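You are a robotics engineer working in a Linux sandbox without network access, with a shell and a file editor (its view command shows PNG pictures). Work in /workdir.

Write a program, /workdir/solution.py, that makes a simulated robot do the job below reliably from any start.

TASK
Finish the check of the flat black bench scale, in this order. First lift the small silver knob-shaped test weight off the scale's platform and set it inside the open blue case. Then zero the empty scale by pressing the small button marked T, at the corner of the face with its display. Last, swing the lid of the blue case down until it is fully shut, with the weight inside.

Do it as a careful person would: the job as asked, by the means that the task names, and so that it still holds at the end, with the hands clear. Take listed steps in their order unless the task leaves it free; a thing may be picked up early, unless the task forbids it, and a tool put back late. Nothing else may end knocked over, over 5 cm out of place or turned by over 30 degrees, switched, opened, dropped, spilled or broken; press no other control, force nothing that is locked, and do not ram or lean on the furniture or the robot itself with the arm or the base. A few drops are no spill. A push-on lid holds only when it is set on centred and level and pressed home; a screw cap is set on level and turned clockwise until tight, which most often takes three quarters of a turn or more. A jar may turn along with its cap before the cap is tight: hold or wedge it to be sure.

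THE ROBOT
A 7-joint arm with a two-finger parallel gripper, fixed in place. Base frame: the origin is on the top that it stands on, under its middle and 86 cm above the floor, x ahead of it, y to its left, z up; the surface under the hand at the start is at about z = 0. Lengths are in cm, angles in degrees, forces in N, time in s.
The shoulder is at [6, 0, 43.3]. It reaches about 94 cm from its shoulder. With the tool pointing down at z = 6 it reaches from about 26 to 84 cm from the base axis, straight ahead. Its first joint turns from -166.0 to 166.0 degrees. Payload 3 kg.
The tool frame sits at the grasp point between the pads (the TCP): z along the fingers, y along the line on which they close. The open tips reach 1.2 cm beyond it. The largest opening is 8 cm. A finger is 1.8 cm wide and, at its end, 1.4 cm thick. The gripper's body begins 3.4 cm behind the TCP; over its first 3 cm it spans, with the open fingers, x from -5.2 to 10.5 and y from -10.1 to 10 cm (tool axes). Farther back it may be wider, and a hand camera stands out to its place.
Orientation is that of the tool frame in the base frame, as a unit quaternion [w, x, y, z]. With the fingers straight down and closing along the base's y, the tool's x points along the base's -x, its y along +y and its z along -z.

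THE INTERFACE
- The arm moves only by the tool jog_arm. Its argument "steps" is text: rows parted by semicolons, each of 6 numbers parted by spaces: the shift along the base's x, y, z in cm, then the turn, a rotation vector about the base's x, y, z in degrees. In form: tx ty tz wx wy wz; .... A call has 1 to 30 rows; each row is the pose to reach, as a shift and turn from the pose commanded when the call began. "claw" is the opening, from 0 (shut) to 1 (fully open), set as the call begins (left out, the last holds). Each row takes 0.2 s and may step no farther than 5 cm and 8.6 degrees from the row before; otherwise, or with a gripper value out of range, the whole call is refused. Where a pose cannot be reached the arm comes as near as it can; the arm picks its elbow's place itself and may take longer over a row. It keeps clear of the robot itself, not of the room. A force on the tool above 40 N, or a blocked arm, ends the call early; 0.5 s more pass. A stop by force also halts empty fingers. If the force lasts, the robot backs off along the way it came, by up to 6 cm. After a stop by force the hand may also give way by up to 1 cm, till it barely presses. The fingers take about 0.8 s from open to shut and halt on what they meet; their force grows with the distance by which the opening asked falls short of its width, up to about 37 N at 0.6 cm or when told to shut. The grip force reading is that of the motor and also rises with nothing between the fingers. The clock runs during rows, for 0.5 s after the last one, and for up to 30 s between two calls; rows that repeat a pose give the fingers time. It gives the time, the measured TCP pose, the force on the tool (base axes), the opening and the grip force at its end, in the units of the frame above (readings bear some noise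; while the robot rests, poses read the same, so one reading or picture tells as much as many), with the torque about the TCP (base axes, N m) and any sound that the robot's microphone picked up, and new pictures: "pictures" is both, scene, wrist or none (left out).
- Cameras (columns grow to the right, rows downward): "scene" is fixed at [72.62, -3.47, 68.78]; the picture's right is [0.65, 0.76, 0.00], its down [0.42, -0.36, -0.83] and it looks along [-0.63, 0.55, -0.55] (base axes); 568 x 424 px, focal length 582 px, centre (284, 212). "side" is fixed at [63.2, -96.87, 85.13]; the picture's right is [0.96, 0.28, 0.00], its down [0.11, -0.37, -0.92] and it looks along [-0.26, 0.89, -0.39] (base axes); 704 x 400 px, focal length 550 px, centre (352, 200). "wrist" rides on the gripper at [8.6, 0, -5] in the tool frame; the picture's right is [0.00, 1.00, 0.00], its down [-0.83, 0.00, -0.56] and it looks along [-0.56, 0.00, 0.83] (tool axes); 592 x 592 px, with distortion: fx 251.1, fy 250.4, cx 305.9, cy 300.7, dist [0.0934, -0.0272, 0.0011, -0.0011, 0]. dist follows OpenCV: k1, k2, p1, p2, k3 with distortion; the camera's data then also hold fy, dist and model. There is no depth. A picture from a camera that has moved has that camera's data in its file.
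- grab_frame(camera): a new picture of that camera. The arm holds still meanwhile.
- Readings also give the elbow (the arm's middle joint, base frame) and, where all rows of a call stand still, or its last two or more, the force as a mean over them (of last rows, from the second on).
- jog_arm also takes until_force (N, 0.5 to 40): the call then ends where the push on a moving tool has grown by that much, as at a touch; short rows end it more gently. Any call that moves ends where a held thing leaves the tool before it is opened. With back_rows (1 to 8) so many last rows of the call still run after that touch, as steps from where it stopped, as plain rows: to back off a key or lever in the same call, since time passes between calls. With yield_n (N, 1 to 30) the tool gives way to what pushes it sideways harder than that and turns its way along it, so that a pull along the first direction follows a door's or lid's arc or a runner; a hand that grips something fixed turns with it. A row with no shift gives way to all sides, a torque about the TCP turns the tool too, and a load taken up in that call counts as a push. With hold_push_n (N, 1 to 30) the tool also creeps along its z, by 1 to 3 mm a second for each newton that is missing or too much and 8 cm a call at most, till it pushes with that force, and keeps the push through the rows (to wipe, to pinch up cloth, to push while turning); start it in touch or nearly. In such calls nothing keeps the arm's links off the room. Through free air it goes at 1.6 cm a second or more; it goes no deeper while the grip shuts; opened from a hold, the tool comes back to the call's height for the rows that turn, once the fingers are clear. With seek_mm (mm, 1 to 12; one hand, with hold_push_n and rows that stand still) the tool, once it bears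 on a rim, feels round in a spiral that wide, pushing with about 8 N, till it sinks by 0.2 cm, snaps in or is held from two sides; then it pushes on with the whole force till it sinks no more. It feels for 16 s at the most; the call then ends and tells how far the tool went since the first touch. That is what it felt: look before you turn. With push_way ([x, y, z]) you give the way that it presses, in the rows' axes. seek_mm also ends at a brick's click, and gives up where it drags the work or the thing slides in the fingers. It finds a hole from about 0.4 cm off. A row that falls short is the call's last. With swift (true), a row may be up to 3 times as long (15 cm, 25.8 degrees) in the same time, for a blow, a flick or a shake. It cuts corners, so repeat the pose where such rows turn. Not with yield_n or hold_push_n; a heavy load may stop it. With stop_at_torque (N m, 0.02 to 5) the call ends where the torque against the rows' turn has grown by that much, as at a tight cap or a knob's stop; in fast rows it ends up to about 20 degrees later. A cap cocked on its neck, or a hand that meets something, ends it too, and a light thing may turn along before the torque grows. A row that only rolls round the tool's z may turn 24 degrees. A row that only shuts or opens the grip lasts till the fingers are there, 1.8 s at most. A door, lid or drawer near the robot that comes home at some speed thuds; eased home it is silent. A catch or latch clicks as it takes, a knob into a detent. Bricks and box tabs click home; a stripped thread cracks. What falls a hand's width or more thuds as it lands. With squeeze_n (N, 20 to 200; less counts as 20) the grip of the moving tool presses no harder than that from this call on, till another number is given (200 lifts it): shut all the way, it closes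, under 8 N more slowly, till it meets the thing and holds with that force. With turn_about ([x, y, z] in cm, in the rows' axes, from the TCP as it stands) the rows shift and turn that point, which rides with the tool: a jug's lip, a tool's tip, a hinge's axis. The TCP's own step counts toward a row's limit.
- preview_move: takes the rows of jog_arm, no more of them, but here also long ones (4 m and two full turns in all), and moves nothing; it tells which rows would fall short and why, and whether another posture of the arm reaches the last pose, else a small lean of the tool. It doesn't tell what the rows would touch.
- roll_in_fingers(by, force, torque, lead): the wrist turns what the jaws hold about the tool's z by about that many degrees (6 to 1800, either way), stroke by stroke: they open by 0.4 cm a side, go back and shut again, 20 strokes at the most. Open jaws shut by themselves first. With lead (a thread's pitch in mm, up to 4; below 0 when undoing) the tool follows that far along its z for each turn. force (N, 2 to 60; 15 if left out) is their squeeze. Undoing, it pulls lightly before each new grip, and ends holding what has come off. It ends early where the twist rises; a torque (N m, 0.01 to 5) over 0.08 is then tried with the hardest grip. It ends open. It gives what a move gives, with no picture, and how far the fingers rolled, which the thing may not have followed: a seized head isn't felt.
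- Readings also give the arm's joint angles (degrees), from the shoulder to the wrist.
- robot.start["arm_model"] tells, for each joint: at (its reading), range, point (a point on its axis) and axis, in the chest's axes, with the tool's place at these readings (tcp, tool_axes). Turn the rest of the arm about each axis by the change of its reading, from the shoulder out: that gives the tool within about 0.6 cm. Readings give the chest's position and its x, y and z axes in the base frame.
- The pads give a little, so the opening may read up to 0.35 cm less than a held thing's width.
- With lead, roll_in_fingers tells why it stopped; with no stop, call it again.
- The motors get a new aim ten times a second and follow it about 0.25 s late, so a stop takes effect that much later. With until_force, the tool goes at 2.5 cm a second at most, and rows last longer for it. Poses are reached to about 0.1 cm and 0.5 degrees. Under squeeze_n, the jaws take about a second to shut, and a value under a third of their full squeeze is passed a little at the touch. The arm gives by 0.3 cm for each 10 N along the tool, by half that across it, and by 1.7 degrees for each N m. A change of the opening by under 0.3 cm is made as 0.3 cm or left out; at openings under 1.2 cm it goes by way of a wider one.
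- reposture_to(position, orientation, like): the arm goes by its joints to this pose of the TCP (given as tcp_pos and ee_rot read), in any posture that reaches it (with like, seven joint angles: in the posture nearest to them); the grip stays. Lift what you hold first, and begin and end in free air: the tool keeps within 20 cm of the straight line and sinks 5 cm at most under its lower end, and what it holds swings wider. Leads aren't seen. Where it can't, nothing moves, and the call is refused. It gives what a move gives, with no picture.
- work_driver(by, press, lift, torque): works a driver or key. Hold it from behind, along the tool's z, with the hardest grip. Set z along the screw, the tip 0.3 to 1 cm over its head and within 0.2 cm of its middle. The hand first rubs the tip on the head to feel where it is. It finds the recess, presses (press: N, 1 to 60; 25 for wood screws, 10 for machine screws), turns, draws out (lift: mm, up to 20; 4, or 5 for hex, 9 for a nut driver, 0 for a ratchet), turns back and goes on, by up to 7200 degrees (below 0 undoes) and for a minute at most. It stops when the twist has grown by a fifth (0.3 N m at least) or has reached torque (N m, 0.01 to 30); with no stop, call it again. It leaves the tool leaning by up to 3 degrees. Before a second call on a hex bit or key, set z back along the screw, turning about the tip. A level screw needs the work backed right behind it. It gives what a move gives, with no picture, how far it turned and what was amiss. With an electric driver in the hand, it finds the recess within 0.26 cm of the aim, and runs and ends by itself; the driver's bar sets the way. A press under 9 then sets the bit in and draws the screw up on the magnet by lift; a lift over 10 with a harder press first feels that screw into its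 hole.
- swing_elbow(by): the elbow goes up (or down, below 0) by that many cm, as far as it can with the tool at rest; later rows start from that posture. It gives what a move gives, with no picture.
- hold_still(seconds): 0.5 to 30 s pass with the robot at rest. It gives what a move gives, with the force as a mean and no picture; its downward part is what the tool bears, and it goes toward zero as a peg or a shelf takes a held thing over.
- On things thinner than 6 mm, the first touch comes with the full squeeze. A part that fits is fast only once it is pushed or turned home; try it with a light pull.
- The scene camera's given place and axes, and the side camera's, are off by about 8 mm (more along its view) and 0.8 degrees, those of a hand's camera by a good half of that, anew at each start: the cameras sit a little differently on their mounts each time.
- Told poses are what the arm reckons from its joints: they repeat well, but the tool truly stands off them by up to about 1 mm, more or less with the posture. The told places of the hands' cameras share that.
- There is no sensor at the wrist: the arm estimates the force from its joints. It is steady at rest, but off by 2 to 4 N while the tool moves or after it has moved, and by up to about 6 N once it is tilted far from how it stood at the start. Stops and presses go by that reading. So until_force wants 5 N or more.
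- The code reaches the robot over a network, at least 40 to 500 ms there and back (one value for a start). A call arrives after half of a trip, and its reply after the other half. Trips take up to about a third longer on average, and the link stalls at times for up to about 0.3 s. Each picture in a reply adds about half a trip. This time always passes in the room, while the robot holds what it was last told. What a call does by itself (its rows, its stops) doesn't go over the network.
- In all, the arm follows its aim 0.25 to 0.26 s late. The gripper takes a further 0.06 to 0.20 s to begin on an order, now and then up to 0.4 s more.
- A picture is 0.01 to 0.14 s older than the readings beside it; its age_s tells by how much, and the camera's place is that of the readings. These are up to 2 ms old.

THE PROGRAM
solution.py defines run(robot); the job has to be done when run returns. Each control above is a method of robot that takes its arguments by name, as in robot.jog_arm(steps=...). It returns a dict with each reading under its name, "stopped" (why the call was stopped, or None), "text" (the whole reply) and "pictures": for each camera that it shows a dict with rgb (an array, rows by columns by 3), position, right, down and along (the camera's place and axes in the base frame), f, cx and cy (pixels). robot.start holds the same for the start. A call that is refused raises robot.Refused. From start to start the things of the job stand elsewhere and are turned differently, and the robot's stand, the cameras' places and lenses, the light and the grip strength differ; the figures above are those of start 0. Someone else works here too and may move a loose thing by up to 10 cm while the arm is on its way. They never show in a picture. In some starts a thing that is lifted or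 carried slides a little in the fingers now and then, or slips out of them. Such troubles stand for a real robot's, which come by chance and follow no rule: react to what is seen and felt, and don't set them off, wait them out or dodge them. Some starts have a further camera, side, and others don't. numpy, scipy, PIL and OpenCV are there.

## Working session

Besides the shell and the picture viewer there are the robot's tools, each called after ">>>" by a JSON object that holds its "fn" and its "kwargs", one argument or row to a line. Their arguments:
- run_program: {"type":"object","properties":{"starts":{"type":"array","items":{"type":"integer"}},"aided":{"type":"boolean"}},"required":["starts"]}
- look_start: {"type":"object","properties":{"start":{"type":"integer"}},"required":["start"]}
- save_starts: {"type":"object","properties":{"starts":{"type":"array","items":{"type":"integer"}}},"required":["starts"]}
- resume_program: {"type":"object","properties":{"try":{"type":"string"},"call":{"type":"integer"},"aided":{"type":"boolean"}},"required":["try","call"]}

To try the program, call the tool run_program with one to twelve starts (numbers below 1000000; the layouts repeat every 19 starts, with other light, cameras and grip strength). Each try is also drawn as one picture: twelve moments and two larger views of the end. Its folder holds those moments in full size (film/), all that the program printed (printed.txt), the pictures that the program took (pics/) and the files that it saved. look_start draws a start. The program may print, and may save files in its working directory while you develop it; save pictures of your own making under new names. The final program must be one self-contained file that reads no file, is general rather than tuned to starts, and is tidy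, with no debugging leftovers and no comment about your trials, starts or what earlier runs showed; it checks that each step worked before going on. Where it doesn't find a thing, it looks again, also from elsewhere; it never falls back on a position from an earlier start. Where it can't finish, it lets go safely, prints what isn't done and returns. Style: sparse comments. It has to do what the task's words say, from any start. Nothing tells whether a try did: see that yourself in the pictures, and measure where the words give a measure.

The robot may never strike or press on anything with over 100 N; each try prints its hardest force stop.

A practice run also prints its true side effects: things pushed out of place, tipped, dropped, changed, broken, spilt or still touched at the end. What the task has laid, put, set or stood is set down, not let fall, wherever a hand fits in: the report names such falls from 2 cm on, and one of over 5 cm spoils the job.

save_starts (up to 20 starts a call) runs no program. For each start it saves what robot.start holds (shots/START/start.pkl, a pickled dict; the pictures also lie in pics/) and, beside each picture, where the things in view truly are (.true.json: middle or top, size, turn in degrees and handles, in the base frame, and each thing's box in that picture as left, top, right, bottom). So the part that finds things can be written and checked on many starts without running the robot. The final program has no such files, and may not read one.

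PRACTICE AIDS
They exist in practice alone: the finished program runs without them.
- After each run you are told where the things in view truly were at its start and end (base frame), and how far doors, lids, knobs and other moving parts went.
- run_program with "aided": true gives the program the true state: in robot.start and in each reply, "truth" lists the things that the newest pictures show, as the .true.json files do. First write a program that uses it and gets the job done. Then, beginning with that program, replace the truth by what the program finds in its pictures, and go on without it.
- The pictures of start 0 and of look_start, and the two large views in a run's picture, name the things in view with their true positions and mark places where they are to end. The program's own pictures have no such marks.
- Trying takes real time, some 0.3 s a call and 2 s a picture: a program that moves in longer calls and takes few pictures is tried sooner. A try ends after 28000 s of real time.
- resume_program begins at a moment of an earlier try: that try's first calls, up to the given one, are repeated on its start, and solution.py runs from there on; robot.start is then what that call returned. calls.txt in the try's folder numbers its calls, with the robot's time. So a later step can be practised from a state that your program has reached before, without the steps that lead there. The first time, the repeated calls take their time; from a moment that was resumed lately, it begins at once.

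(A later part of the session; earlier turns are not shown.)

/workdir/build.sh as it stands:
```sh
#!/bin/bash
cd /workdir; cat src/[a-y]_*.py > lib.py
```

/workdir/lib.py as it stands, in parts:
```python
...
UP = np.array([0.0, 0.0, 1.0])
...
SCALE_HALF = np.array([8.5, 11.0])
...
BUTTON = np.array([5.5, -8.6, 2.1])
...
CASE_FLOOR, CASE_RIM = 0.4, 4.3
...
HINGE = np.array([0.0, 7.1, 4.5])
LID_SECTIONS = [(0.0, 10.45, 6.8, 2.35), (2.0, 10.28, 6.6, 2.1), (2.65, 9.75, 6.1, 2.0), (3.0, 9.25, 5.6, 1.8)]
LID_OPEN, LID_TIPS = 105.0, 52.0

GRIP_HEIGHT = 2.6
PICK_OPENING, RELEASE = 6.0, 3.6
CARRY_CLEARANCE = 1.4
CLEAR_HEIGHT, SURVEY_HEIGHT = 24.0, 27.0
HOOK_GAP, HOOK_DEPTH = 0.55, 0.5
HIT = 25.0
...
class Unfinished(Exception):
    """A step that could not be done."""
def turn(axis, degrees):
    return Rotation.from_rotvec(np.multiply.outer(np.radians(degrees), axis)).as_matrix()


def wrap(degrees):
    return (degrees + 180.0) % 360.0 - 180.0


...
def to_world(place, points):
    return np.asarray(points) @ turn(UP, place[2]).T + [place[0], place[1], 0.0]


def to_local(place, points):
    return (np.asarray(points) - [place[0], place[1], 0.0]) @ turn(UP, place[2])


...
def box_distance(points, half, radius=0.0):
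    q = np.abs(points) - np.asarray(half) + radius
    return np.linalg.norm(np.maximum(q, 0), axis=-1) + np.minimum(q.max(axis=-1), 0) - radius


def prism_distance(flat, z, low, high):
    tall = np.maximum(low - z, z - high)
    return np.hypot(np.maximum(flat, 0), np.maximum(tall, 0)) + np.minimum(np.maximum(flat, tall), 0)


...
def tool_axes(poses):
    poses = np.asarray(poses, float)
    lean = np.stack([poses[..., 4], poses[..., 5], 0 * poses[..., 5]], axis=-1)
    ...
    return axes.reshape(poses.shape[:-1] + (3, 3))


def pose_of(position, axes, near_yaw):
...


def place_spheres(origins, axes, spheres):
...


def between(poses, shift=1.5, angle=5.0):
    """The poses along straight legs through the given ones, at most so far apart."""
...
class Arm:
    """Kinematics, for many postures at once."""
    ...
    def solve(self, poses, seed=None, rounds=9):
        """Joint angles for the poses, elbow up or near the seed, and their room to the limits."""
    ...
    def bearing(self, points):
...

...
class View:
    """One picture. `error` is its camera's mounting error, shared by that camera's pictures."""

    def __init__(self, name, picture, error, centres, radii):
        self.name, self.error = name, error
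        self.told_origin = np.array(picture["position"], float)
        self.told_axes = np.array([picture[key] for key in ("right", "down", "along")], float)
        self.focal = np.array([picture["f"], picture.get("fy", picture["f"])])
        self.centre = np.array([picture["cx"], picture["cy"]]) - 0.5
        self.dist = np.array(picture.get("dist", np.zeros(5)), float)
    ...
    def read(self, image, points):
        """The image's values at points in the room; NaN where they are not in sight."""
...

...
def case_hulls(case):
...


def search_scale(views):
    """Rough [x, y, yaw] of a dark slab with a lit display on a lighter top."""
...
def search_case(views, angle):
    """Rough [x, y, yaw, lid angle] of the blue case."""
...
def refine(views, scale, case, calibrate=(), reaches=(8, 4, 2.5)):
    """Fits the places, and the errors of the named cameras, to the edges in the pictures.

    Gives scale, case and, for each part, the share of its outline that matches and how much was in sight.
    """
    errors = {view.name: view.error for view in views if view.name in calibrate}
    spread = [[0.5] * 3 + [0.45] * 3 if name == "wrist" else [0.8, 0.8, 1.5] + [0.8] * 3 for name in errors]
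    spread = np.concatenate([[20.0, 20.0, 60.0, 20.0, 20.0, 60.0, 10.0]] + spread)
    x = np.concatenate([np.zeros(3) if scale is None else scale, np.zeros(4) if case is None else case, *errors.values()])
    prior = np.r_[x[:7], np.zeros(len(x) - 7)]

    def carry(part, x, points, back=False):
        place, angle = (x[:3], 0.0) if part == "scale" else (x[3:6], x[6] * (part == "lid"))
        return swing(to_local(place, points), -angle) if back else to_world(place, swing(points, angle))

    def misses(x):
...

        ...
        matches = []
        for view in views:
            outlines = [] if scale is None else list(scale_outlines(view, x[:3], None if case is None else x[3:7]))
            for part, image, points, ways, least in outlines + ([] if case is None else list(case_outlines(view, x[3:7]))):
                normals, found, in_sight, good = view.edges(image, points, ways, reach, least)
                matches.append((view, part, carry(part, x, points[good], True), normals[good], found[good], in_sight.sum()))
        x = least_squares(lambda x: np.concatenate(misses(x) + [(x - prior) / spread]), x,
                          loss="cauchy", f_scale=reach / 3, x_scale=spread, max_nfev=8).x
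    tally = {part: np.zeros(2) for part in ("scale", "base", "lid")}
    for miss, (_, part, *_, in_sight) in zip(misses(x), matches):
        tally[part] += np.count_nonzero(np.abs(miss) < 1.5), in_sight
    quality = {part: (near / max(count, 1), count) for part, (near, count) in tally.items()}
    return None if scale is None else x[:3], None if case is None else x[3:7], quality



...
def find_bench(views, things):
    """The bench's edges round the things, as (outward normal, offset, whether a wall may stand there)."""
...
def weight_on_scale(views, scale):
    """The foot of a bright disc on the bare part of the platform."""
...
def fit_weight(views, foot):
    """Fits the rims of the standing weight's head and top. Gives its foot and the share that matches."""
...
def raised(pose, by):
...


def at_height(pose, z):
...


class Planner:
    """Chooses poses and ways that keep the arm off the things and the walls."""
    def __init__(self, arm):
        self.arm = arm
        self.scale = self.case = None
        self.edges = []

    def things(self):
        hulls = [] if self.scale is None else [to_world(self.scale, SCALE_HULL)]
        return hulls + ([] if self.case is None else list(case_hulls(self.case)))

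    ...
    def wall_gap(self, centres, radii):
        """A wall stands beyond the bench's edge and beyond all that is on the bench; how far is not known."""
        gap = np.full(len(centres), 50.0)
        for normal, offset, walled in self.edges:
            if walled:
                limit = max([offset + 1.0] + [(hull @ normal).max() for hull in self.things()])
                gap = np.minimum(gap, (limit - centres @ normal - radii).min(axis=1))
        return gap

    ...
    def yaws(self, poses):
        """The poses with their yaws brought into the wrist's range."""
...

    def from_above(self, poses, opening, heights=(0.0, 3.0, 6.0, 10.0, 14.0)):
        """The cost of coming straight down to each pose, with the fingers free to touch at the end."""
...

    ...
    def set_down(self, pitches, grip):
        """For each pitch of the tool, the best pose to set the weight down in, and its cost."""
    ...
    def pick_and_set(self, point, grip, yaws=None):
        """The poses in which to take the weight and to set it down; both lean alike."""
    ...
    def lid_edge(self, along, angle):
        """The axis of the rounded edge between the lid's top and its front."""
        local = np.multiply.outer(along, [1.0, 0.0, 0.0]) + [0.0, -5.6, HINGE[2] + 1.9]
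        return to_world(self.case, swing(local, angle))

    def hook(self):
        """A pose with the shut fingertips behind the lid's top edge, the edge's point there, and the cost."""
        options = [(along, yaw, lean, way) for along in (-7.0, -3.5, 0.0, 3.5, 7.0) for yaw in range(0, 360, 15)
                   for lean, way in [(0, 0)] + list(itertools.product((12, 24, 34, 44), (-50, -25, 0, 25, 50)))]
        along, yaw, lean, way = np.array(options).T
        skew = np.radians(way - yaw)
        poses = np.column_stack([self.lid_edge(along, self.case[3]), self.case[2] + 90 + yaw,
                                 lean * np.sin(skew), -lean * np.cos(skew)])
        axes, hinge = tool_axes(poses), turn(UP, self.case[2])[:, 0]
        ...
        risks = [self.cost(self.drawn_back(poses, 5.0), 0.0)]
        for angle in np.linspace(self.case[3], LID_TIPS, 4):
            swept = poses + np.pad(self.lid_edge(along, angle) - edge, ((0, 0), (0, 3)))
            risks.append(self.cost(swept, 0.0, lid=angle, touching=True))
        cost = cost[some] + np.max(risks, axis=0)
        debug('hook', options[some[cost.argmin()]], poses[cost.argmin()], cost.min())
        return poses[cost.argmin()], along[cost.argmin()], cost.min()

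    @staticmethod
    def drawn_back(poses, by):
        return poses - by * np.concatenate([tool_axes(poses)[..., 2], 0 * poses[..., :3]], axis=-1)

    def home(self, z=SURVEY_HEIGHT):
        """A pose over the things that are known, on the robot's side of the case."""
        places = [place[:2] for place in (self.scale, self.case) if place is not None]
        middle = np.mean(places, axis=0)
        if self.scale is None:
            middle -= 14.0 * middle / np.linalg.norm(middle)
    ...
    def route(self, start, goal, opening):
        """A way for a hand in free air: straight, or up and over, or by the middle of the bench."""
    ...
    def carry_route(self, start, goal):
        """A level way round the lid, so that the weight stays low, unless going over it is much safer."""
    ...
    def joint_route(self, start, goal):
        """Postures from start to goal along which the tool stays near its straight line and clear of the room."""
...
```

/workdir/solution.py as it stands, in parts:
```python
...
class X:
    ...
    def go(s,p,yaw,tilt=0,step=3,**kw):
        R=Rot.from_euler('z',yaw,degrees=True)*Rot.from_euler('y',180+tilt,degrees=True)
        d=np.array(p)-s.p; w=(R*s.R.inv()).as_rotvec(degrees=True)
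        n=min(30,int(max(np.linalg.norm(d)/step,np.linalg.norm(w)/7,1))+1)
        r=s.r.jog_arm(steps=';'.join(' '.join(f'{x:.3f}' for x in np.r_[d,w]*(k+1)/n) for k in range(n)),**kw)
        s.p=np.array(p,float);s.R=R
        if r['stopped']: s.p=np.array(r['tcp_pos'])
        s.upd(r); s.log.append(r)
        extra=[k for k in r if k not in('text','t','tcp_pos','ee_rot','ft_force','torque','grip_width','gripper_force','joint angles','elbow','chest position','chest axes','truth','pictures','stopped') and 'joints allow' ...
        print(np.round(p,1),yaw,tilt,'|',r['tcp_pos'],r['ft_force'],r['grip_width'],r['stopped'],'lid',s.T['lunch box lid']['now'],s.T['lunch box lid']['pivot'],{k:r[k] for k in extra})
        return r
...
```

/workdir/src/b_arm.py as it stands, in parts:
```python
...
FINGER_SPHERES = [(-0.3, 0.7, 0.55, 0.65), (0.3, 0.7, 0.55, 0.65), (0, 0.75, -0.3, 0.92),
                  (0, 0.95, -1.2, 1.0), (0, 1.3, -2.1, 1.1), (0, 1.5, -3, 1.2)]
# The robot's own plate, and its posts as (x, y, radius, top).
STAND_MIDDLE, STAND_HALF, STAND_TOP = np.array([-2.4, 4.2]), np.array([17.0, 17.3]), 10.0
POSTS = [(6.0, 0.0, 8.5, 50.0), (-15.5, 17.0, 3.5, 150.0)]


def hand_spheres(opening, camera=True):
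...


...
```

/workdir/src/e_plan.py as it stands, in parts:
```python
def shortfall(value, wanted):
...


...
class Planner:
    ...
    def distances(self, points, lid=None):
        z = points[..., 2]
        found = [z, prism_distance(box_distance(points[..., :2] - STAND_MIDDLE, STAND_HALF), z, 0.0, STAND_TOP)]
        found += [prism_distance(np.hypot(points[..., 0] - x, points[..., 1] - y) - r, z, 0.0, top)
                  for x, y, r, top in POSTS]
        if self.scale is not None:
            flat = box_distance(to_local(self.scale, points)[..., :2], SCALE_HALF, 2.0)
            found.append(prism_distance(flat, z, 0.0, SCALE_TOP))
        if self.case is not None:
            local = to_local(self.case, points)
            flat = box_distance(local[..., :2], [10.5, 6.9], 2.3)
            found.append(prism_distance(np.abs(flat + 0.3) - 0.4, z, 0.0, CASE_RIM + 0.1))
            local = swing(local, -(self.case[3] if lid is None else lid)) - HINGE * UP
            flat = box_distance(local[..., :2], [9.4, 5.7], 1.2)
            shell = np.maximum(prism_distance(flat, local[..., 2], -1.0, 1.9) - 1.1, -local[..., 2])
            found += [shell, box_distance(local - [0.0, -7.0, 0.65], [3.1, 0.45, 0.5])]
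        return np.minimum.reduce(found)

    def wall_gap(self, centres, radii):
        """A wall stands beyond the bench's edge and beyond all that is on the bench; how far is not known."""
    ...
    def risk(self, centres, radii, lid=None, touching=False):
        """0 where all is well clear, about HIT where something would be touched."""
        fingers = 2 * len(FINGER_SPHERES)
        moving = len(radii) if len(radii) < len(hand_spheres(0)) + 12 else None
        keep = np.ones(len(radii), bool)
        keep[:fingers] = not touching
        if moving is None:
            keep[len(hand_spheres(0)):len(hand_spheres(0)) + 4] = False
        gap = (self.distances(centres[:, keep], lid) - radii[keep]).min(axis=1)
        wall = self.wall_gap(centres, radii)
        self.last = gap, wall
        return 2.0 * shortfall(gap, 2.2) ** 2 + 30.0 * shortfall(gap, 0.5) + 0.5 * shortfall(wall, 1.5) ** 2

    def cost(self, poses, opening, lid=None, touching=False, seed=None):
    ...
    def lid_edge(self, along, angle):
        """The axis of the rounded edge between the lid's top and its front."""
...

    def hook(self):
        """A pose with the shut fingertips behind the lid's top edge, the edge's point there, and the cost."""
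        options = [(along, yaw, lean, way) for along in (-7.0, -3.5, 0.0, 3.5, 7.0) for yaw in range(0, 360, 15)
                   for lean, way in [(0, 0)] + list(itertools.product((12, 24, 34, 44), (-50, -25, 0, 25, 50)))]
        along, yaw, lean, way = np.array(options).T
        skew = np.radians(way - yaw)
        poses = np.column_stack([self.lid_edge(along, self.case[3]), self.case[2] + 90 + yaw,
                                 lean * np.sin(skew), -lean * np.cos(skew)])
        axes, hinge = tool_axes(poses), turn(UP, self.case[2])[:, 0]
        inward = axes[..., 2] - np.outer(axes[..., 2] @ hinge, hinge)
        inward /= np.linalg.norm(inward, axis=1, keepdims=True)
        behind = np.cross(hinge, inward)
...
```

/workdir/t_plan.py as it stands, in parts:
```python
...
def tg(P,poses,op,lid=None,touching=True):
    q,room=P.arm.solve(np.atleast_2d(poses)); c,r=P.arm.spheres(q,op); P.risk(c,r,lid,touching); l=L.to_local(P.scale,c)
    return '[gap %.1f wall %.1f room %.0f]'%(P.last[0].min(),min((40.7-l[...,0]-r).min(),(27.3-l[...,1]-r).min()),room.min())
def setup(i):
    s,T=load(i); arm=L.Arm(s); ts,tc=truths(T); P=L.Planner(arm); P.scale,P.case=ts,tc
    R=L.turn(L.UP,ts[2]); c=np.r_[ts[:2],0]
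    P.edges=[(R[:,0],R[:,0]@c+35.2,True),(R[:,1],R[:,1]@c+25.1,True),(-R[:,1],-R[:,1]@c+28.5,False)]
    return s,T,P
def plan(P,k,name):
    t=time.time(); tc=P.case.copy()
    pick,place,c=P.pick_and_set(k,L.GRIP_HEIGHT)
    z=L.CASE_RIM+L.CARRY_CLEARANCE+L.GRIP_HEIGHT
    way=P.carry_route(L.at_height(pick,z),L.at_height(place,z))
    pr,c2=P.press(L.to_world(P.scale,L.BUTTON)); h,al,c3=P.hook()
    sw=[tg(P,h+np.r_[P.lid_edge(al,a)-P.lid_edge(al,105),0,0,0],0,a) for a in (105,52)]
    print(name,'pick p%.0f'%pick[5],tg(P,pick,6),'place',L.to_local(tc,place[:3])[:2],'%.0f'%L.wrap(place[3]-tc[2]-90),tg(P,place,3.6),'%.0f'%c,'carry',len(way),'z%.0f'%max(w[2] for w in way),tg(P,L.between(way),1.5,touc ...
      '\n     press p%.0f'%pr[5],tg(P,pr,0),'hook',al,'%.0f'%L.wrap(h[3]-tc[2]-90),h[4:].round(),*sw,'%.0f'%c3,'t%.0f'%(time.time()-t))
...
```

View /workdir/v/all.png

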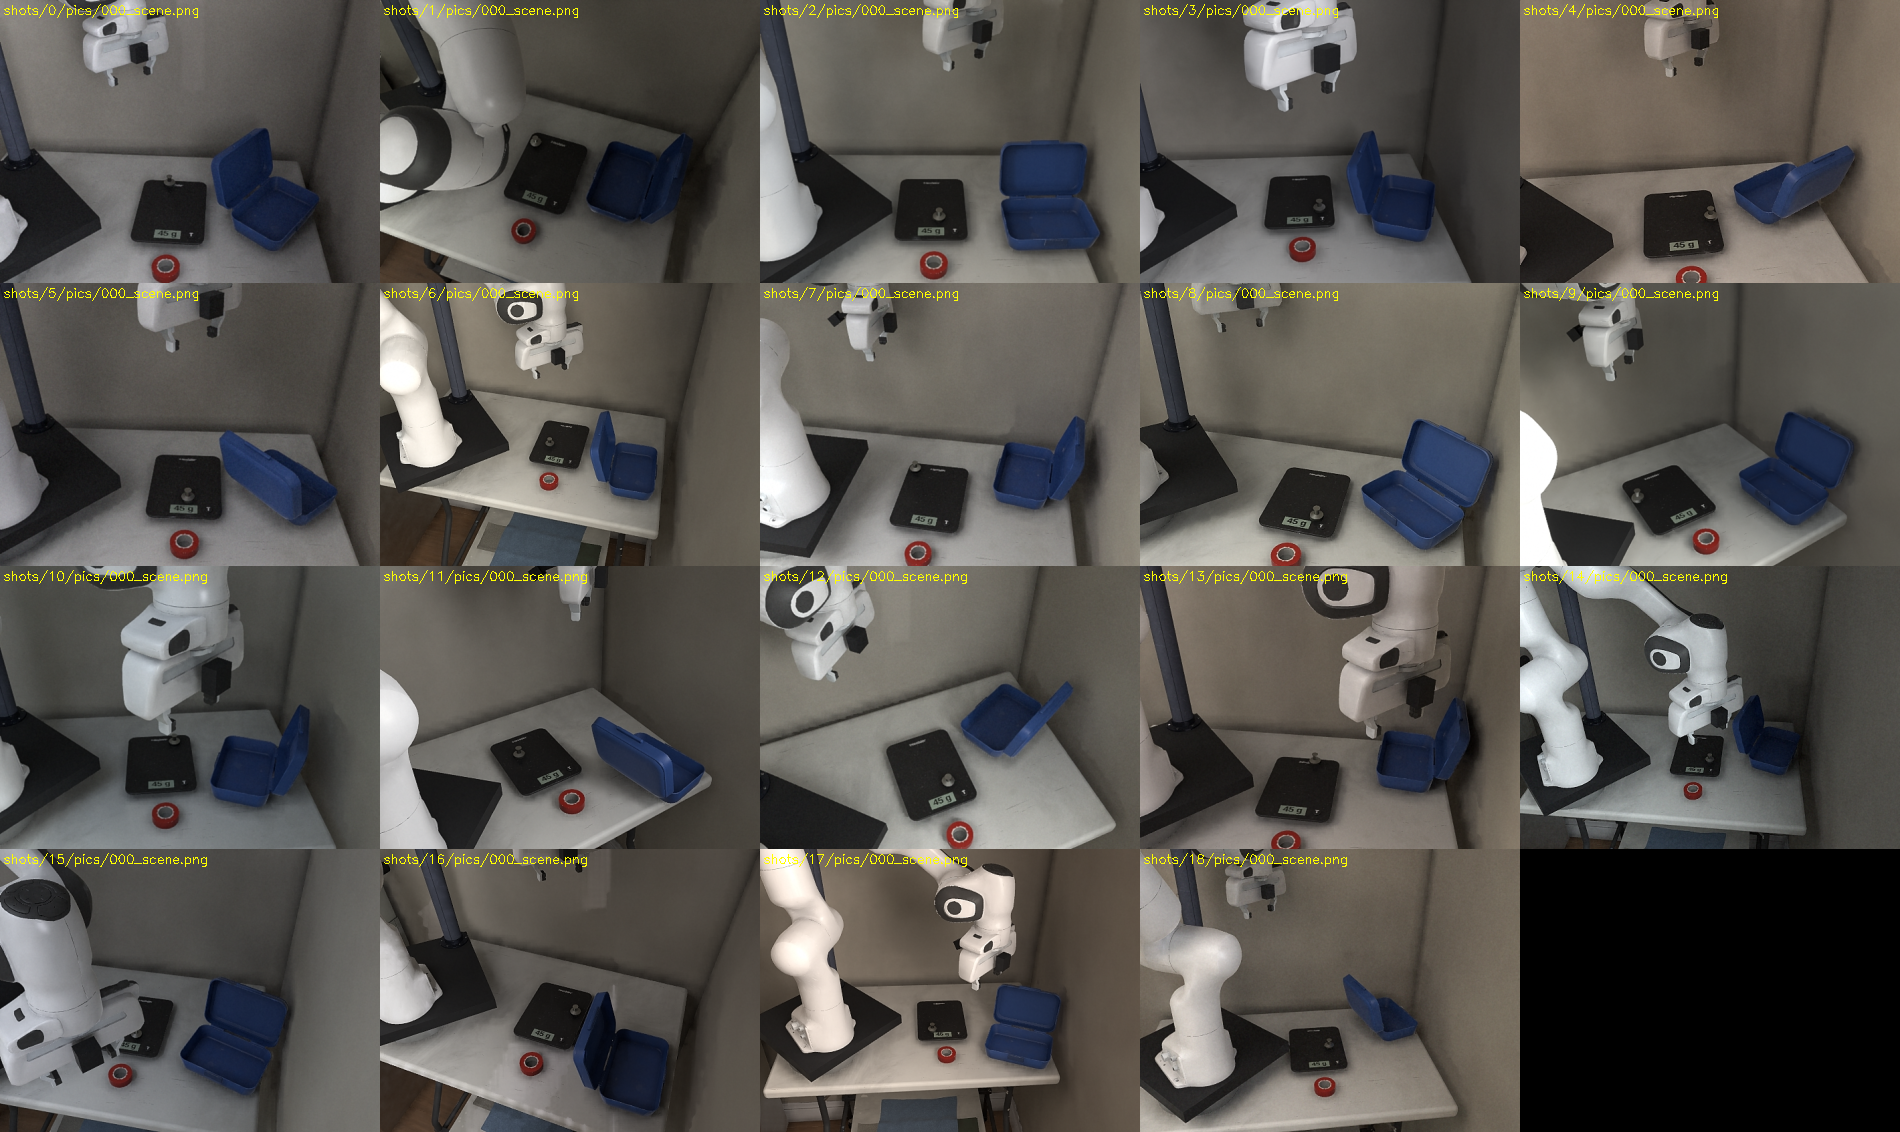

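```bash
cd /workdir && python - <<'E'
import re
def sub(f,a,b):
    s=open(f).read(); assert a in s,(f,a); open(f,'w').write(s.replace(a,b))
sub('src/b_arm.py','''# The robot's own plate, and its posts as (x, y, radius, top).
STAND_MIDDLE, STAND_HALF, STAND_TOP = np.array([-2.4, 4.2]), np.array([17.0, 17.3]), 10.0
POSTS = [(6.0, 0.0, 8.5, 50.0), (-15.5, 17.0, 3.5, 150.0)]
''','''# The robot's own plate, and the post on it.
STAND_MIDDLE, STAND_HALF, STAND_TOP = np.array([-2.4, 4.2]), np.array([17.0, 17.3]), 10.0
POST_MIDDLE, POST_RADIUS = np.array([-15.5, 17.0]), 3.5
''')
sub('src/e_plan.py','''        found = [z, prism_distance(box_distance(points[..., :2] - STAND_MIDDLE, STAND_HALF), z, 0.0, STAND_TOP)]
        found += [prism_distance(np.hypot(points[..., 0] - x, points[..., 1] - y) - r, z, 0.0, top)
                  for x, y, r, top in POSTS]
''','''        found = [z, prism_distance(box_distance(points[..., :2] - STAND_MIDDLE, STAND_HALF), z, 0.0, STAND_TOP),
                 np.linalg.norm(points[..., :2] - POST_MIDDLE, axis=-1) - POST_RADIUS]
''')
sub('src/e_plan.py','''        fingers = 2 * len(FINGER_SPHERES)
        moving = len(radii) if len(radii) < len(hand_spheres(0)) + 12 else None
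        keep = np.ones(len(radii), bool)
        keep[:fingers] = not touching
        if moving is None:
            keep[len(hand_spheres(0)):len(hand_spheres(0)) + 4] = False
        gap = (self.distances(centres[:, keep], lid) - radii[keep]).min(axis=1)
        wall = self.wall_gap(centres, radii)
        self.last = gap, wall
        return 2.0 * shortfall(gap, 2.2) ** 2 + 30.0 * shortfall(gap, 0.5) + 0.5 * shortfall(wall, 1.5) ** 2
''','''        first = 2 * len(FINGER_SPHERES) if touching else 0
        gap = (self.distances(centres[:, first:], lid) - radii[first:]).min(axis=1)
        wall = self.wall_gap(centres, radii)
        return (2.0 * shortfall(gap, 2.2) ** 2 + 30.0 * shortfall(gap, 0.5)
                + 0.5 * shortfall(wall, 1.5) ** 2 + 4.0 * shortfall(wall, -1.0))
''')
sub('src/e_plan.py',"itertools.product((12, 24, 34, 44), (-50, -25, 0, 25, 50))","itertools.product((12, 24, 34, 42, 50), (-50, -25, 0, 25, 50))")
sub('src/e_plan.py',"(-7.0, -3.5, 0.0, 3.5, 7.0)","(-7.5, -5.5, -3.0, 0.0, 3.0, 5.5, 7.5)")
sub('t_plan.py',"P.risk(c,r,lid,touching); l=","f=12 if touching else 0; gap=(P.distances(c[:,f:],lid)-r[f:]).min(); l=")
sub('t_plan.py',"P.last[0].min()","gap")
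E
./build.sh; python t_plan.py 1 4 7 9 10 13; python - <<'E'
import sys; sys.path.insert(0,'/workdir')
from t_plan import *
for i in range(19):
    s,T,P=setup(i); lid=L.to_local(P.scale,L.case_hulls(P.case)[1]); e=L.to_local(P.scale,P.lid_edge(np.array([-7.5,7.5]),105))
    print(i,'yaw',round(L.wrap(P.case[2]-P.scale[2])),'case uv',L.to_local(P.scale,[*P.case[:2],0])[:2],'lid gap right %.1f back %.1f'%(40.7-lid[:,0].max(),27.3-lid[:,1].max()),'ends',40.7-e[:,0]-1.1,'start',s['tcp_pos'],s['joint angles'][2])
E
```

```text
1 pick p0 [gap 5.6 wall 10.8 room 23] place [0. 0.] 0 [gap 2.1 wall 14.2 room 49] 0 carry 2 z8 [gap 2.7 wall 10.8 room 19] 
     press p0 [gap 3.8 wall 24.5 room 30] hook 3.0 0 [  0. -34.] [gap 1.7 wall 4.5 room 28] [gap 2.5 wall 15.9 room 16] 5 t1
[[  21.   96.  123.  145.  -65.  113. -190.   -7.   33.   42.]
 [   5.   82.  117.  146.  -58.  104. -175.   -2.   34.   39.]
 [  -3.   63.  109.  141.  -48.   94. -157.    3.   36.   36.]
 [  -3.   43.   97.  135.  -37.   84. -141.    7.   39.   33.]
 [   8.   21.   79.  131.  -23.   74. -125.   11.   42.   30.]
 [  27.    7.   53.  135.  -14.   61. -108.   16.   43.   28.]
 [  47.    2.   26.  140.   -6.   47.  -91.   20.   43.   28.]
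 [  68.    2.    0.  143.    0.   35.  -75.   24.   43.   27.]] 24.170094840532947 24.14942528424551 0.9760427474975586
4 pick p0 [gap 5.4 wall 17.4 room 39] place [0. 0.] 0 [gap 2.1 wall 5.9 room 32] 1 carry 2 z8 [gap 2.7 wall 5.9 room 32] 
     press p0 [gap 4.8 wall 25.7 room 32] hook 5.5 0 [ 0. -0.] [gap 2.3 wall 3.1 room 45] [gap 2.6 wall 8.5 room 35] 1 t1
7 pick p8 [gap 5.5 wall 10.0 room 15] place [0. 0.] 0 [gap 1.8 wall 6.6 room 50] 2 carry 2 z8 [gap 2.7 wall 6.6 room 11] 
     press p0 [gap 4.8 wall 23.7 room 19] hook 5.5 0 [  0. -42.] [gap 1.5 wall 2.6 room 16] [gap 2.5 wall 4.9 room 7] 9 t1
[[ 18. -55.  49. 164.  43.  66.  31.  19.  28.  35.]
 [ 20. -36.  31. 165.  27.  52.  -4.  27.  24.  33.]
 [ 21. -20.  15. 161.  13.  42. -40.  35.  20.  30.]
 [ 24.  -6.   0. 154.   0.  33. -75.  44.  17.  27.]] 25.35729758914266 25.35729758914266 0.11078262329101562
9 pick p0 [gap 5.6 wall 15.1 room 23] place [0. 0.] 0 [gap 2.1 wall 9.5 room 46] 0 carry 2 z8 [gap 2.7 wall 9.5 room 19] 
     press p0 [gap 4.8 wall 25.7 room 32] hook -3.0 0 [  0. -42.] [gap 1.5 wall -0.2 room 20] [gap 2.5 wall 11.2 room 5] 11 t1
10 pick p0 [gap 5.9 wall 10.7 room 37] place [0. 0.] 0 [gap 2.1 wall 14.6 room 50] 1 carry 2 z8 [gap 2.7 wall 10.7 room 34] 
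     press p0 [gap 3.0 wall 24.5 room 30] hook 5.5 15 [ -6. -23.] [gap 2.1 wall 5.2 room 37] [gap 2.6 wall 15.8 room 24] 2 t1
13 pick p0 [gap 5.9 wall 8.6 room 29] place [0. 0.] 0 [gap 2.1 wall 4.1 room 44] 0 carry 2 z8 [gap 2.7 wall 4.1 room 26] 
     press p0 [gap 4.7 wall 24.8 room 22] hook 5.5 0 [  0. -42.] [gap 1.5 wall 0.1 room 27] [gap 2.3 wall 8.5 room 17] 10 t1
0 yaw 52 case uv [25.53  0.07] lid gap right 14.8 back 11.7 ends [28.32 19.07] start [1.2, 40.82, 32.81] 40.7
1 yaw -93 case uv [19.98  2.93] lid gap right 7.1 back 14.3 ends [7.05 7.79] start [-7.43, 32.8, 42.12] 123.1
2 yaw 2 case uv [27.51 -6.58] lid gap right 3.0 back 20.4 ends [19.93  4.94] start [18.21, 40.03, 39.7] 1.3
3 yaw 70 case uv [26.27 -5.2 ] lid gap right 17.9 back 18.7 ends [27.39 22.21] start [35.47, 24.13, 41.1] 1.0
4 yaw -152 case uv [25.24  6.86] lid gap right 0.7 back 22.3 ends [ 1.97 15.19] start [9.32, 50.1, 34.79] 5.6
5 yaw 130 case uv [23.41 -0.21] lid gap right 16.4 back 24.6 ends [20.64 30.36] start [24.71, 33.55, 41.07] 1.2
6 yaw 90 case uv [26.09 -7.85] lid gap right 21.7 back 24.8 ends [25.68 25.78] start [17.63, 35.96, 33.95] 1.2
7 yaw -97 case uv [23.4 10.6] lid gap right 3.1 back 7.4 ends [3.11 5.06] start [18.93, 27.74, 35.1] 49.4
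8 yaw -39 case uv [23.48  1.98] lid gap right 1.7 back 9.4 ends [14.35  2.63] start [-5.62, 33.16, 37.82] 1.9
9 yaw -85 case uv [ 25.81 -14.21] lid gap right 0.9 back 30.2 ends [2.31 0.93] start [6.06, 41.54, 35.73] 25.2
10 yaw -112 case uv [20.75 -5.48] lid gap right 4.5 back 25.9 ends [ 4.73 10.22] start [45.21, 16.97, 38.1] 2.4
11 yaw 101 case uv [ 23.76 -19.52] lid gap right 22.3 back 38.0 ends [26.41 29.27] start [26.66, 45.41, 40.95] 3.9
12 yaw -153 case uv [23.26  7.28] lid gap right 2.8 back 22.1 ends [ 4.11 17.49] start [-1.79, 41.01, 32.75] 50.0
13 yaw -96 case uv [25.74 13.01] lid gap right 0.9 back 4.7 ends [0.91 2.5 ] start [42.24, 35.06, 32.24] 0.3
14 yaw 71 case uv [27.19  3.92] lid gap right 17.3 back 9.7 ends [26.41 21.54] start [42.05, 24.16, 34.77] 1.9
15 yaw -19 case uv [26.06 -8.52] lid gap right 1.0 back 20.5 ends [16.67  2.48] start [46.92, 17.04, 34.73] 2.0
16 yaw 91 case uv [ 25.88 -11.31] lid gap right 21.8 back 28.3 ends [25.78 26.1 ] start [12.53, 42.73, 40.72] 4.1
17 yaw -22 case uv [ 24.61 -16.26] lid gap right 2.0 back 28.1 ends [17.36  3.46] start [43.74, 26.05, 35.49] 3.3
18 yaw 107 case uv [25.92 13.12] lid gap right 19.0 back 6.4 ends [23.2  27.56] start [-6.0, 33.09, 42.12] -0.6
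```

```bash
cd /workdir && python - <<'E'
def sub(f,a,b):
    s=open(f).read(); assert a in s,(f,a); open(f,'w').write(s.replace(a,b))
s=open('src/e_plan.py').read()
a=s.index('    def hook(self):'); b=s.index('    @staticmethod\n    def drawn_back')
s=s[:a]+'''    def behind_edge(self, along, angle, turns):
        """Poses, turned as given, with the shut fingertips just behind the lid's edge."""
        poses = np.column_stack([self.lid_edge(along, angle), turns])
        axes, hinge = tool_axes(poses), turn(UP, self.case[2])[:, 0]
        inward = axes[..., 2] - np.outer(axes[..., 2] @ hinge, hinge)
        inward /= np.linalg.norm(inward, axis=1, keepdims=True)
        behind = np.cross(hinge, inward)
        spheres = hand_spheres(0.0)[:8]
        tips = place_spheres(0 * inward, axes, spheres)
        front = ((tips @ behind[..., None])[..., 0] - spheres[:, 3]).min(axis=1)
        depth = (tips[:, :4].mean(axis=1) * inward).sum(axis=1)
        poses[:, :3] += behind * (LID_ROUNDING + HOOK_GAP - front)[:, None] + inward * (HOOK_DEPTH - depth)[:, None]
        return poses

    def sweep(self):
        """Poses in which the fingertips get behind the lid and swing it past its balance, and the cost."""
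        leans = [(0, 0)] + list(itertools.product((12, 24, 34, 42), (-50, -25, 0, 25, 50)))
        along, yaw, lean, way = np.array([(along, yaw, *lean) for along in (-7.5, -5.5, -3, 0, 3, 5.5, 7.5)
                                          for yaw in range(0, 360, 15) for lean in leans]).T
        skew = np.radians(way - yaw)
        turns = np.column_stack([self.case[2] + 90 + yaw, lean * np.sin(skew), -lean * np.cos(skew)])
        poses = self.yaws(self.behind_edge(along, self.case[3], turns))
        spheres = hand_spheres(0.0)
        centres = place_spheres(poses[:, :3], tool_axes(poses), spheres)
        cost = 0.04 * lean + (lean / 30) ** 4 + 0.01 * np.abs(way) + (along / 7) ** 2
        cost += 8.0 * shortfall(self.wall_gap(centres, spheres[:, 3]), 0.3)
        some = np.argsort(cost + self.risk(centres, spheres[:, 3], touching=True))[:400]
        angles = np.linspace(self.case[3], min(LID_TIPS, self.case[3] / 2), 10)
        stages = np.array([self.behind_edge(along[some], angle, poses[some, 3:] * [1, share, share])
                           for angle, share in zip(angles, np.linspace(1, 0, 10))])
        risks = [self.cost(stages[i], 0.0, lid=angles[i], touching=True) for i in (0, 3, 6, 9)]
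        cost = cost[some] + np.max(risks + [self.cost(self.drawn_back(stages[0], 5.0), 0.0)], axis=0)
        debug('hook', [v[some[cost.argmin()]] for v in (along, yaw, lean, way)], stages[0, cost.argmin()], cost.min())
        return stages[:, cost.argmin()], cost.min()

    def slide(self):
        """Poses in which a finger inside the case draws it forward, if that makes needed room behind the lid."""
        case, cramped = self.case, self.sweep()[1]
        forward = turn(UP, case[2]) @ [0.0, -1.0, 0.0]
        self.case = case + [*(SLIDE * forward[:2]), 0.0, 0.0]
        roomy, base = self.sweep()[1], case_hulls(self.case)[0]
        self.case = case
        fits = box_distance(to_local(self.scale, base)[:, :2], SCALE_HALF, 2.0).min() > 1.0
        fits &= all(base.mean(axis=0) @ normal < offset - 5.0 for normal, offset, _ in self.edges)
        if not fits or cramped < roomy + 4.0:
            return None
        inside = to_world(case, [0.0, -4.0, 3.8])
        poses = self.yaws([[*inside, case[2] + yaw, 0.0, 0.0] for yaw in (90, -90, 0, 180)])
        ends = poses + np.outer(SLIDE + np.array([1.5, 1.5, 1.0, 1.0]), [*forward, 0.0, 0.0, 0.0])
        cost = np.maximum(self.from_above(poses, 0.0), self.cost(ends, 0.0, touching=True))
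        debug('slide', cramped, roomy, cost)
        return (poses[cost.argmin()], ends[cost.argmin()]) if cost.min() < HIT else None

'''+s[b:]
s=s.replace('''        self.edges = []

''','''        self.edges = []
        self.indoors = np.zeros((1, 3))

''',1)
s=s.replace('''                limit = max([offset + 1.0] + [(hull @ normal).max() for hull in self.things()])
''','''                limit = max(offset + 1.0, (self.indoors @ normal).max())
''')
s=s.replace('''beyond all that is on the bench; how far is not known."""''','''beyond all points known to be indoors."""''')
s=s.replace("[0.0, -5.6, HINGE[2] + 1.9]","[0.0, LID_ROUNDING - 6.7, HINGE[2] + 3.0 - LID_ROUNDING]")
open('src/e_plan.py','w').write(s)
sub('src/a_base.py','LID_OPEN, LID_TIPS = 105.0, 52.0','LID_ROUNDING, LID_TOP = 1.1, 7.5\nLID_OPEN, LID_TIPS = 105.0, 52.0')
sub('src/a_base.py','HOOK_GAP, HOOK_DEPTH = 0.55, 0.5','HOOK_GAP, HOOK_DEPTH, SLIDE = 0.55, 0.5, 3.0')
sub('src/a_base.py','CARRY_CLEARANCE = 1.4','CARRY_CLEARANCE = 1.0')
# refine: one figure of merit per thing
sub('src/d_find.py','''    tally = {part: np.zeros(2) for part in ("scale", "base", "lid")}
    for miss, (_, part, *_, in_sight) in zip(misses(x), matches):
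        tally[part] += np.count_nonzero(np.abs(miss) < 1.5), in_sight
    quality = {part: (near / max(count, 1), count) for part, (near, count) in tally.items()}
    return None if scale is None else x[:3], None if case is None else x[3:7], quality

''','''    tally = {"scale": np.array([0.0, 8.0]), "case": np.array([0.0, 8.0])}
    for miss, (_, part, *_, in_sight) in zip(misses(x), matches):
        tally["scale" if part == "scale" else "case"] += np.count_nonzero(np.abs(miss) < 1.5), in_sight
    fit = {thing: near / count for thing, (near, count) in tally.items()}
    return None if scale is None else x[:3], None if case is None else x[3:7], fit
''')
sub('src/d_find.py','''    Gives scale, case and, for each part, the share of its outline that matches and how much was in sight.''','''    Gives scale, case and, for each, the share of its visible outline that matches.''')
sub('src/d_find.py','''    spread = np.concatenate([[20.0, 20.0, 60.0, 20.0, 20.0, 60.0, 10.0]] + spread)''','''    spread = np.concatenate([np.array([0.5, 0.5, 2.0, 0.5, 0.5, 2.0, 1.0]) * (20.0 if errors else 1.0)] + spread)''')
sub('t_plan.py',"    return s,T,P","    P.indoors=np.vstack(P.things())\n    return s,T,P")
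sub('t_plan.py',"""h,al,c3=P.hook()
    sw=[tg(P,h+np.r_[P.lid_edge(al,a)-P.lid_edge(al,105),0,0,0],0,a) for a in (105,52)]""","""sl=P.slide()
    if sl is not None:
        print('   slide',tg(P,sl[0],0),tg(P,sl[1],0)); P.case=P.case+np.r_[(L.turn(L.UP,tc[2])@[0,-3,0])[:2],0,0]
    S,c3=P.sweep(); h=S[0]; al=L.to_local(P.case,h[:3])[0].round(1)
    sw=[tg(P,S[i],0,a) for i,a in ((0,105),(9,52))]""")
E
cat > src/f_job.py <<'E'

class Bumped(Exception):
    """The arm met something, or fell short, on its way."""


class Hand:
    """Moves the tool through poses and takes pictures."""

    def __init__(self, robot):
        self.robot, self.arm = robot, Arm(robot.start)
        self.errors = {name: np.zeros(6) for name in robot.start["pictures"]}
        self.clicks = 0
        self.note(robot.start)

    def note(self, reply):
        self.joints, self.width = np.array(reply["joint angles"]), reply["grip_width"]
        axes = Rotation.from_quat(np.roll(reply["ee_rot"], -1)).as_matrix()
        self.pose = pose_of(reply["tcp_pos"], axes, self.arm.bearing(reply["tcp_pos"]) - self.joints[6])
        self.clicks += "click" in str(reply.get("heard"))
        return reply

    def jog(self, poses, **options):
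        turns = Rotation.from_matrix(tool_axes(poses) @ tool_axes(self.pose).T).as_rotvec(degrees=True)
        rows = np.hstack([poses[:, :3] - self.pose[:3], turns])
        steps = "; ".join(" ".join(f"{value:.3f}" for value in row) for row in rows)
        return self.note(self.robot.jog_arm(steps=steps, **options))

    def move(self, way, shift=2.5, **options):
        """Follows the way. Gives the reason if it was stopped."""
        poses = between([self.pose, *way], shift, 7.0)[1:]
        for part in np.array_split(poses, (len(poses) + 21) // 22):
            stopped = self.jog(part, **options)["stopped"]
            if stopped:
                return stopped
        return None

    def go(self, way, shift=2.5, **options):
        """Follows a way on which nothing should be touched."""
        if self.move(way, shift, **options) or np.linalg.norm(self.pose[:3] - way[-1][:3]) > 1.0:
            raise Bumped

    def feel(self, goal, force=6.0):
        """Creeps towards the goal. Tells whether it touched something."""
        return self.move([goal], 0.2, until_force=force) is not None

    def grip(self, opening, **options):
        self.jog(np.tile(self.pose, (5, 1)), claw=opening / 8.0, **options)

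    def reposture(self, joints):
        position, axes = (part[0] for part in self.arm.forward(joints)[0][6])
        orientation = np.roll(Rotation.from_matrix(axes).as_quat(), 1)
        reply = self.robot.reposture_to(position=position.tolist(), orientation=orientation.tolist(), like=joints.tolist())
        if self.note(reply)["stopped"]:
            raise Bumped

    def views(self, pictures):
        views = []
        for name, picture in pictures.items():
            centres, radii = self.arm.spheres(self.joints, self.width, camera=name != "wrist")
            views.append(View(name, picture, self.errors.setdefault(name, np.zeros(6)), centres[0], radii))
        return views

    def look(self, side=False):
        pictures = dict(self.jog(np.tile(self.pose, (2, 1)), pictures="both")["pictures"])
        if side and "side" in self.errors:
            pictures.update(self.robot.grab_frame(camera="side")["pictures"])
        return self.views(pictures)


class Job:
    def __init__(self, robot):
        self.hand = Hand(robot)
        self.plan = Planner(self.hand.arm)
        self.holding = False

    def travel(self, goal, opening):
        self.hand.go(self.plan.route(self.hand.pose, goal, opening)[1:], claw=opening / 8.0)

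    def identify(self, views):
        """Seeks scale and case afresh and fits the cameras' errors. Tells whether both were found."""
        for error in self.hand.errors.values():
            error[:] = 0.0
        latest = list({view.name: view for view in views}.values())
        scale, case = search_scale(views[-5:]), search_case(views[-5:], LID_OPEN)
        if scale is not None or case is not None:
            scale, case, fit = refine(views, scale, case, calibrate=self.hand.errors)
            debug('identify', scale, case, fit, self.hand.errors)
            self.plan.scale = scale if fit["scale"] > 0.5 else None
            self.plan.case = case if fit["case"] > 0.35 else None
            return min(fit.values()) > 0.6
        return False

    def locate(self, views):
        """Follows scale and case into new pictures. Gives the names of those that were seen."""
        plan = self.plan
        scale, case, fit = refine(views, plan.scale, plan.case)
        debug('locate', scale, case, fit)
        for angle in (LID_OPEN, 0.0, 50.0):
            other = search_case(views, angle) if fit["case"] < 0.7 else None
            if other is not None:
                _, other, new = refine(views, None, other)
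                debug('   other case', other, new)
                if new["case"] > fit["case"] + 0.05:
                    case, fit["case"] = other, new["case"]
        other = search_scale(views) if fit["scale"] < 0.6 else None
        if other is not None:
            other, _, new = refine(views, other, case)
            debug('   other scale', other, new)
            if new["scale"] > fit["scale"] + 0.05:
                scale, fit["scale"] = other, new["scale"]
        seen = {thing for thing in fit if fit[thing] > 0.55}
        plan.scale = scale if "scale" in seen else plan.scale
        plan.case = case if "case" in seen else plan.case
        return seen

    def survey(self):
        """Finds the things and the bench's edges from above, in pictures from several sides."""
        hand, plan = self.hand, self.plan
        self.identify(hand.views(hand.robot.start["pictures"]))
        for attempt in range(4):
            home = plan.home(SURVEY_HEIGHT + 3.0 * attempt) if plan.things() else plan.yaws(hand.pose * [1, 1, 1, 1, 0, 0])[0]
            home[3] = hand.arm.bearing(home)
            first = 60.0 if hand.pose[3] > home[3] else -60.0
            poses = [home + [0.0, 0.0, 0.0, yaw, 0.0, 0.0] for yaw in (first, 0.0, -first)]
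            try:
                for joints in plan.joint_route(hand.joints, hand.arm.solve(poses[0])[0][0]):
                    hand.reposture(joints)
            except hand.robot.Refused:
                pass
            views = []
            for pose in poses:
                hand.go([pose], claw=1.0)
                last = hand.look(side=pose is poses[-1])
                views += last
            if self.identify(views):
                plan.edges, plan.indoors = find_bench(views, plan.things()), np.vstack(plan.things())
                debug('edges', plan.edges)
                return views
        raise Unfinished("the scale and the open case were not both found")

    def find_weight(self, views):
        foot = weight_on_scale(views, self.plan.scale)
        if foot is None:
            return None
        fitted, share = fit_weight(views, foot)
        debug('weight', foot, fitted, share)
        return fitted if share > 0.35 else foot

    def stow(self, views):
        hand, plan = self.hand, self.plan
        foot = self.find_weight(views)
        for _ in range(4):
            if foot is None:
                raise Unfinished("the weight was not found")
            pick, place, cost = plan.pick_and_set(foot + GRIP_HEIGHT * UP, GRIP_HEIGHT)
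            self.travel(raised(pick, 6.0), PICK_OPENING)
            views = hand.look()
            self.locate(views)
            before, foot = foot, self.find_weight(views)
            if foot is not None and np.linalg.norm(foot - before) < 1.5:
                break
        pick[:2] = foot[:2]
        hand.go([raised(pick, 3.0)], 1.5)
        hand.go([pick], 0.4, until_force=8.0)
        hand.grip(0.0, squeeze_n=25)
        debug('width', hand.width)
        if hand.width < 0.6:
            raise Unfinished("the weight was not gripped")
        height = CASE_RIM + CARRY_CLEARANCE + GRIP_HEIGHT
        hand.go([at_height(pick, height)], 1.0)
        self.locate(hand.look())
        place = plan.set_down([pick[5]], GRIP_HEIGHT)[pick[5]][0]
        hand.go(plan.carry_route(hand.pose, at_height(place, height))[1:], 1.5)
        self.locate(hand.look())
        debug('width', hand.width)
        hand.go([raised(place, 1.2)], 0.4, until_force=8.0)
        touched = hand.feel(raised(place, -0.5))
        debug('set down', touched, hand.pose[2] - place[2])
        hand.grip(RELEASE)
        hand.go([raised(hand.pose, 7.0)], 1.5)
        self.locate(hand.look())

    def tare(self):
        hand, plan = self.hand, self.plan
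        press, cost = plan.press(to_world(plan.scale, BUTTON))
        self.travel(raised(press, 6.0), 0.0)
        self.locate(hand.look())
        press, cost = plan.press(to_world(plan.scale, BUTTON))
        self.travel(raised(press, 3.0), 0.0)
        hand.go([raised(press, 0.8)], 0.4, until_force=8.0)
        clicks = hand.clicks
        touched = hand.feel(raised(press, -0.6))
        debug('tare', touched, hand.pose[2] - press[2], hand.clicks - clicks)
        hand.go([raised(press, 6.0)], 1.5)

    def shut(self):
        hand, plan = self.hand, self.plan
        self.locate(hand.look())
        slide = plan.slide()
        if slide is not None:
            self.travel(raised(slide[0], 5.0), 0.0)
            hand.go([slide[0]], 0.4, until_force=8.0)
            hand.move([slide[1]], 0.4, until_force=10.0)
            hand.go([0.75 * slide[1] + 0.25 * slide[0], raised(0.75 * slide[1] + 0.25 * slide[0], 6.0)], 1.0)
            self.locate(hand.look())
        stages, cost = plan.sweep()
        self.travel(plan.drawn_back(stages[0], 5.0), 0.0)
        self.locate(hand.look(side=True))
        stages, cost = plan.sweep()
        self.travel(plan.drawn_back(stages[0], 5.0), 0.0)
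        hand.go([stages[0]], 0.4, until_force=7.0)
        clicks = hand.clicks
        hand.move(stages[1:], 0.8)
        hand.go([raised(hand.pose, 4.0)])
        plan.case[3] = 0.0
        self.locate(hand.look())
        debug('shut', plan.case, hand.clicks - clicks)
        if plan.case[3] < 15:
            press, cost = plan.press(to_world(plan.case, [0.0, -3.5, LID_TOP]))
            self.travel(raised(press, 4.0), 0.0)
            hand.go([raised(press, 1.5)], 0.4, until_force=8.0)
            touched = hand.feel(raised(press, -0.6))
            debug('lid press', touched, hand.pose[2] - press[2], hand.clicks - clicks)
            hand.go([raised(press, 6.0)], 1.5)
        self.travel(plan.home(), 8.0)
        self.locate(hand.look())


def run(robot):
    job = Job(robot)
    try:
        job.stow(job.survey())
        job.tare()
        job.shut()
    except (Unfinished, Bumped) as trouble:
        print("Not done:", repr(trouble))
E
cat > src/z_dev.py <<'E'


import pickle, time, traceback
np.set_printoptions(precision=2, suppress=True, linewidth=200)
_log, _lines, _run = [], [], run


def debug(*a):
    _lines.append(' '.join(f'{x:.2f}' if isinstance(x, float) else str({k: np.round(v, 2).tolist() for k, v in x.items()}) if isinstance(x, dict) else str(x) for x in a))


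class _Spy:
    def __init__(self, robot):
        self._r, self.start, self.Refused, self._T = robot, robot.start, robot.Refused, {}
        _log.append(('start', {}, robot.start))
        self._truth(robot.start)

    def _truth(self, r):
        for t in r.get('truth') or []:
            p = t.get('pivot') or t.get('centre') or t.get('top')
            key = (p, t.get('now'), t.get('tilt'), t.get('yaw'))
            if self._T.get(t['name']) != key and 'button' not in t['name']:
                debug('      TRUE', t['name'], key)
            self._T[t['name']] = key

    def __getattr__(self, name):
        def call(**kw):
            r = getattr(self._r, name)(**kw)
            _log.append((name, kw, r))
            known = ('text', 't', 'tcp_pos', 'ee_rot', 'ft_force', 'torque', 'grip_width', 'gripper_force', 'joint angles', 'elbow', 'chest position', 'chest axes', 'truth', 'pictures', 'stopped', 'mean force', 'taken')
            debug(f'  #{len(_log)-1}', name, r.get('t'), kw.get('steps', '').count(';') + 1, *[f'{k}={v}' for k, v in kw.items() if k in ('claw', 'until_force', 'pictures')], r.get('tcp_pos'), r.get('grip_width'), 'F', r.get('ft_force'),
                  np.round(r.get('joint angles', [])).astype(int), r['stopped'] or '', *[f'{k}: {r[k]}' for k in r if k not in known and 'joints allow' not in k])
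            self._truth(r)
            return r
        return call


def run(robot):
    t = time.process_time()
    try:
        _run(_Spy(robot))
    except Exception:
        debug(traceback.format_exc())
        print('CRASH', traceback.format_exc()[-600:])
    debug('cpu', time.process_time() - t)
    open('debug.txt', 'w').write('\n'.join(_lines) + '\n')
    pickle.dump(_log, open('log.pkl', 'wb'))
E
cat > build.sh <<'E'
#!/bin/bash
cd /workdir; cat src/[a-y]_*.py > lib.py; cat lib.py src/z_dev.py > solution.py
E
./build.sh; python t_plan.py 1 4 7 8 9 10 13 | grep -v '^ *\['; df -h /workdir | tail -1
```

```text
   slide [gap 2.8 wall 14.0 room 48] [gap 2.8 wall 13.8 room 43]
1 pick p0 [gap 5.6 wall 10.8 room 23] place [0. 0.] 0 [gap -0.4 wall 14.2 room 49] 0 carry 2 z8 [gap 0.9 wall 10.8 room 19] 
     press p0 [gap 2.5 wall 24.5 room 30] hook -0.0 0 [  0. -24.] [gap 2.0 wall 6.0 room 42] [gap 2.6 wall 14.2 room 56] 1 t1
4 pick p0 [gap 5.4 wall 17.4 room 39] place [0. 0.] 0 [gap 2.1 wall 5.9 room 32] 1 carry 2 z8 [gap 2.3 wall 5.9 room 32] 
     press p0 [gap 4.8 wall 25.7 room 32] hook 3.0 0 [ 0. -0.] [gap 2.4 wall 1.5 room 45] [gap 2.6 wall 6.9 room 35] 0 t1
   slide [gap 2.8 wall 6.0 room 46] [gap 2.8 wall 5.4 room 41]
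7 pick p8 [gap 5.5 wall 10.0 room 15] place [0. 0.] 0 [gap -1.1 wall 6.6 room 50] 2 carry 2 z8 [gap 0.1 wall 6.6 room 12] 
     press p0 [gap 4.8 wall 23.7 room 19] hook 7.5 0 [-10. -22.] [gap 2.6 wall 3.4 room 32] [gap 2.6 wall 12.5 room 45] 3 t1
8 pick p0 [gap 5.9 wall 22.6 room 27] place [0. 0.] 0 [gap 2.1 wall 8.4 room 46] 0 carry 2 z8 [gap 2.3 wall 8.4 room 24] 
     press p0 [gap 4.8 wall 24.5 room 30] hook 0.0 -30 [  6. -10.] [gap 2.0 wall 3.2 room 48] [gap 2.2 wall 8.9 room 59] 1 t1
   slide [gap 2.8 wall 13.5 room 51] [gap 2.8 wall 18.0 room 45]
9 pick p0 [gap 5.6 wall 15.1 room 23] place [0. 0.] 0 [gap -0.4 wall 9.5 room 46] 0 carry 2 z8 [gap 0.9 wall 9.5 room 19] 
     press p0 [gap 4.8 wall 25.7 room 32] hook -3.0 0 [  0. -34.] [gap 1.7 wall 1.7 room 28] [gap 2.6 wall 9.4 room 63] 4 t1
10 pick p0 [gap 5.9 wall 10.7 room 37] place [0. 0.] 0 [gap 2.1 wall 14.6 room 50] 1 carry 2 z8 [gap 2.3 wall 10.7 room 34] 
     press p0 [gap 3.0 wall 24.5 room 30] hook 5.5 15 [ -6. -23.] [gap 2.2 wall 4.9 room 37] [gap 2.2 wall 13.2 room 53] 3 t1
   slide [gap 2.8 wall 3.7 room 49] [gap 2.8 wall 3.2 room 50]
13 pick p0 [gap 5.9 wall 8.6 room 29] place [0. 0.] 0 [gap -0.4 wall 4.1 room 44] 0 carry 2 z8 [gap 0.9 wall 4.1 room 26] 
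     press p0 [gap 4.7 wall 24.8 room 22] hook 3.0 0 [  0. -34.] [gap 1.7 wall 1.8 room 36] [gap 2.6 wall 7.2 room 63] 4 t1
/dev/vda        252G  1.6G   80G   2% /
```

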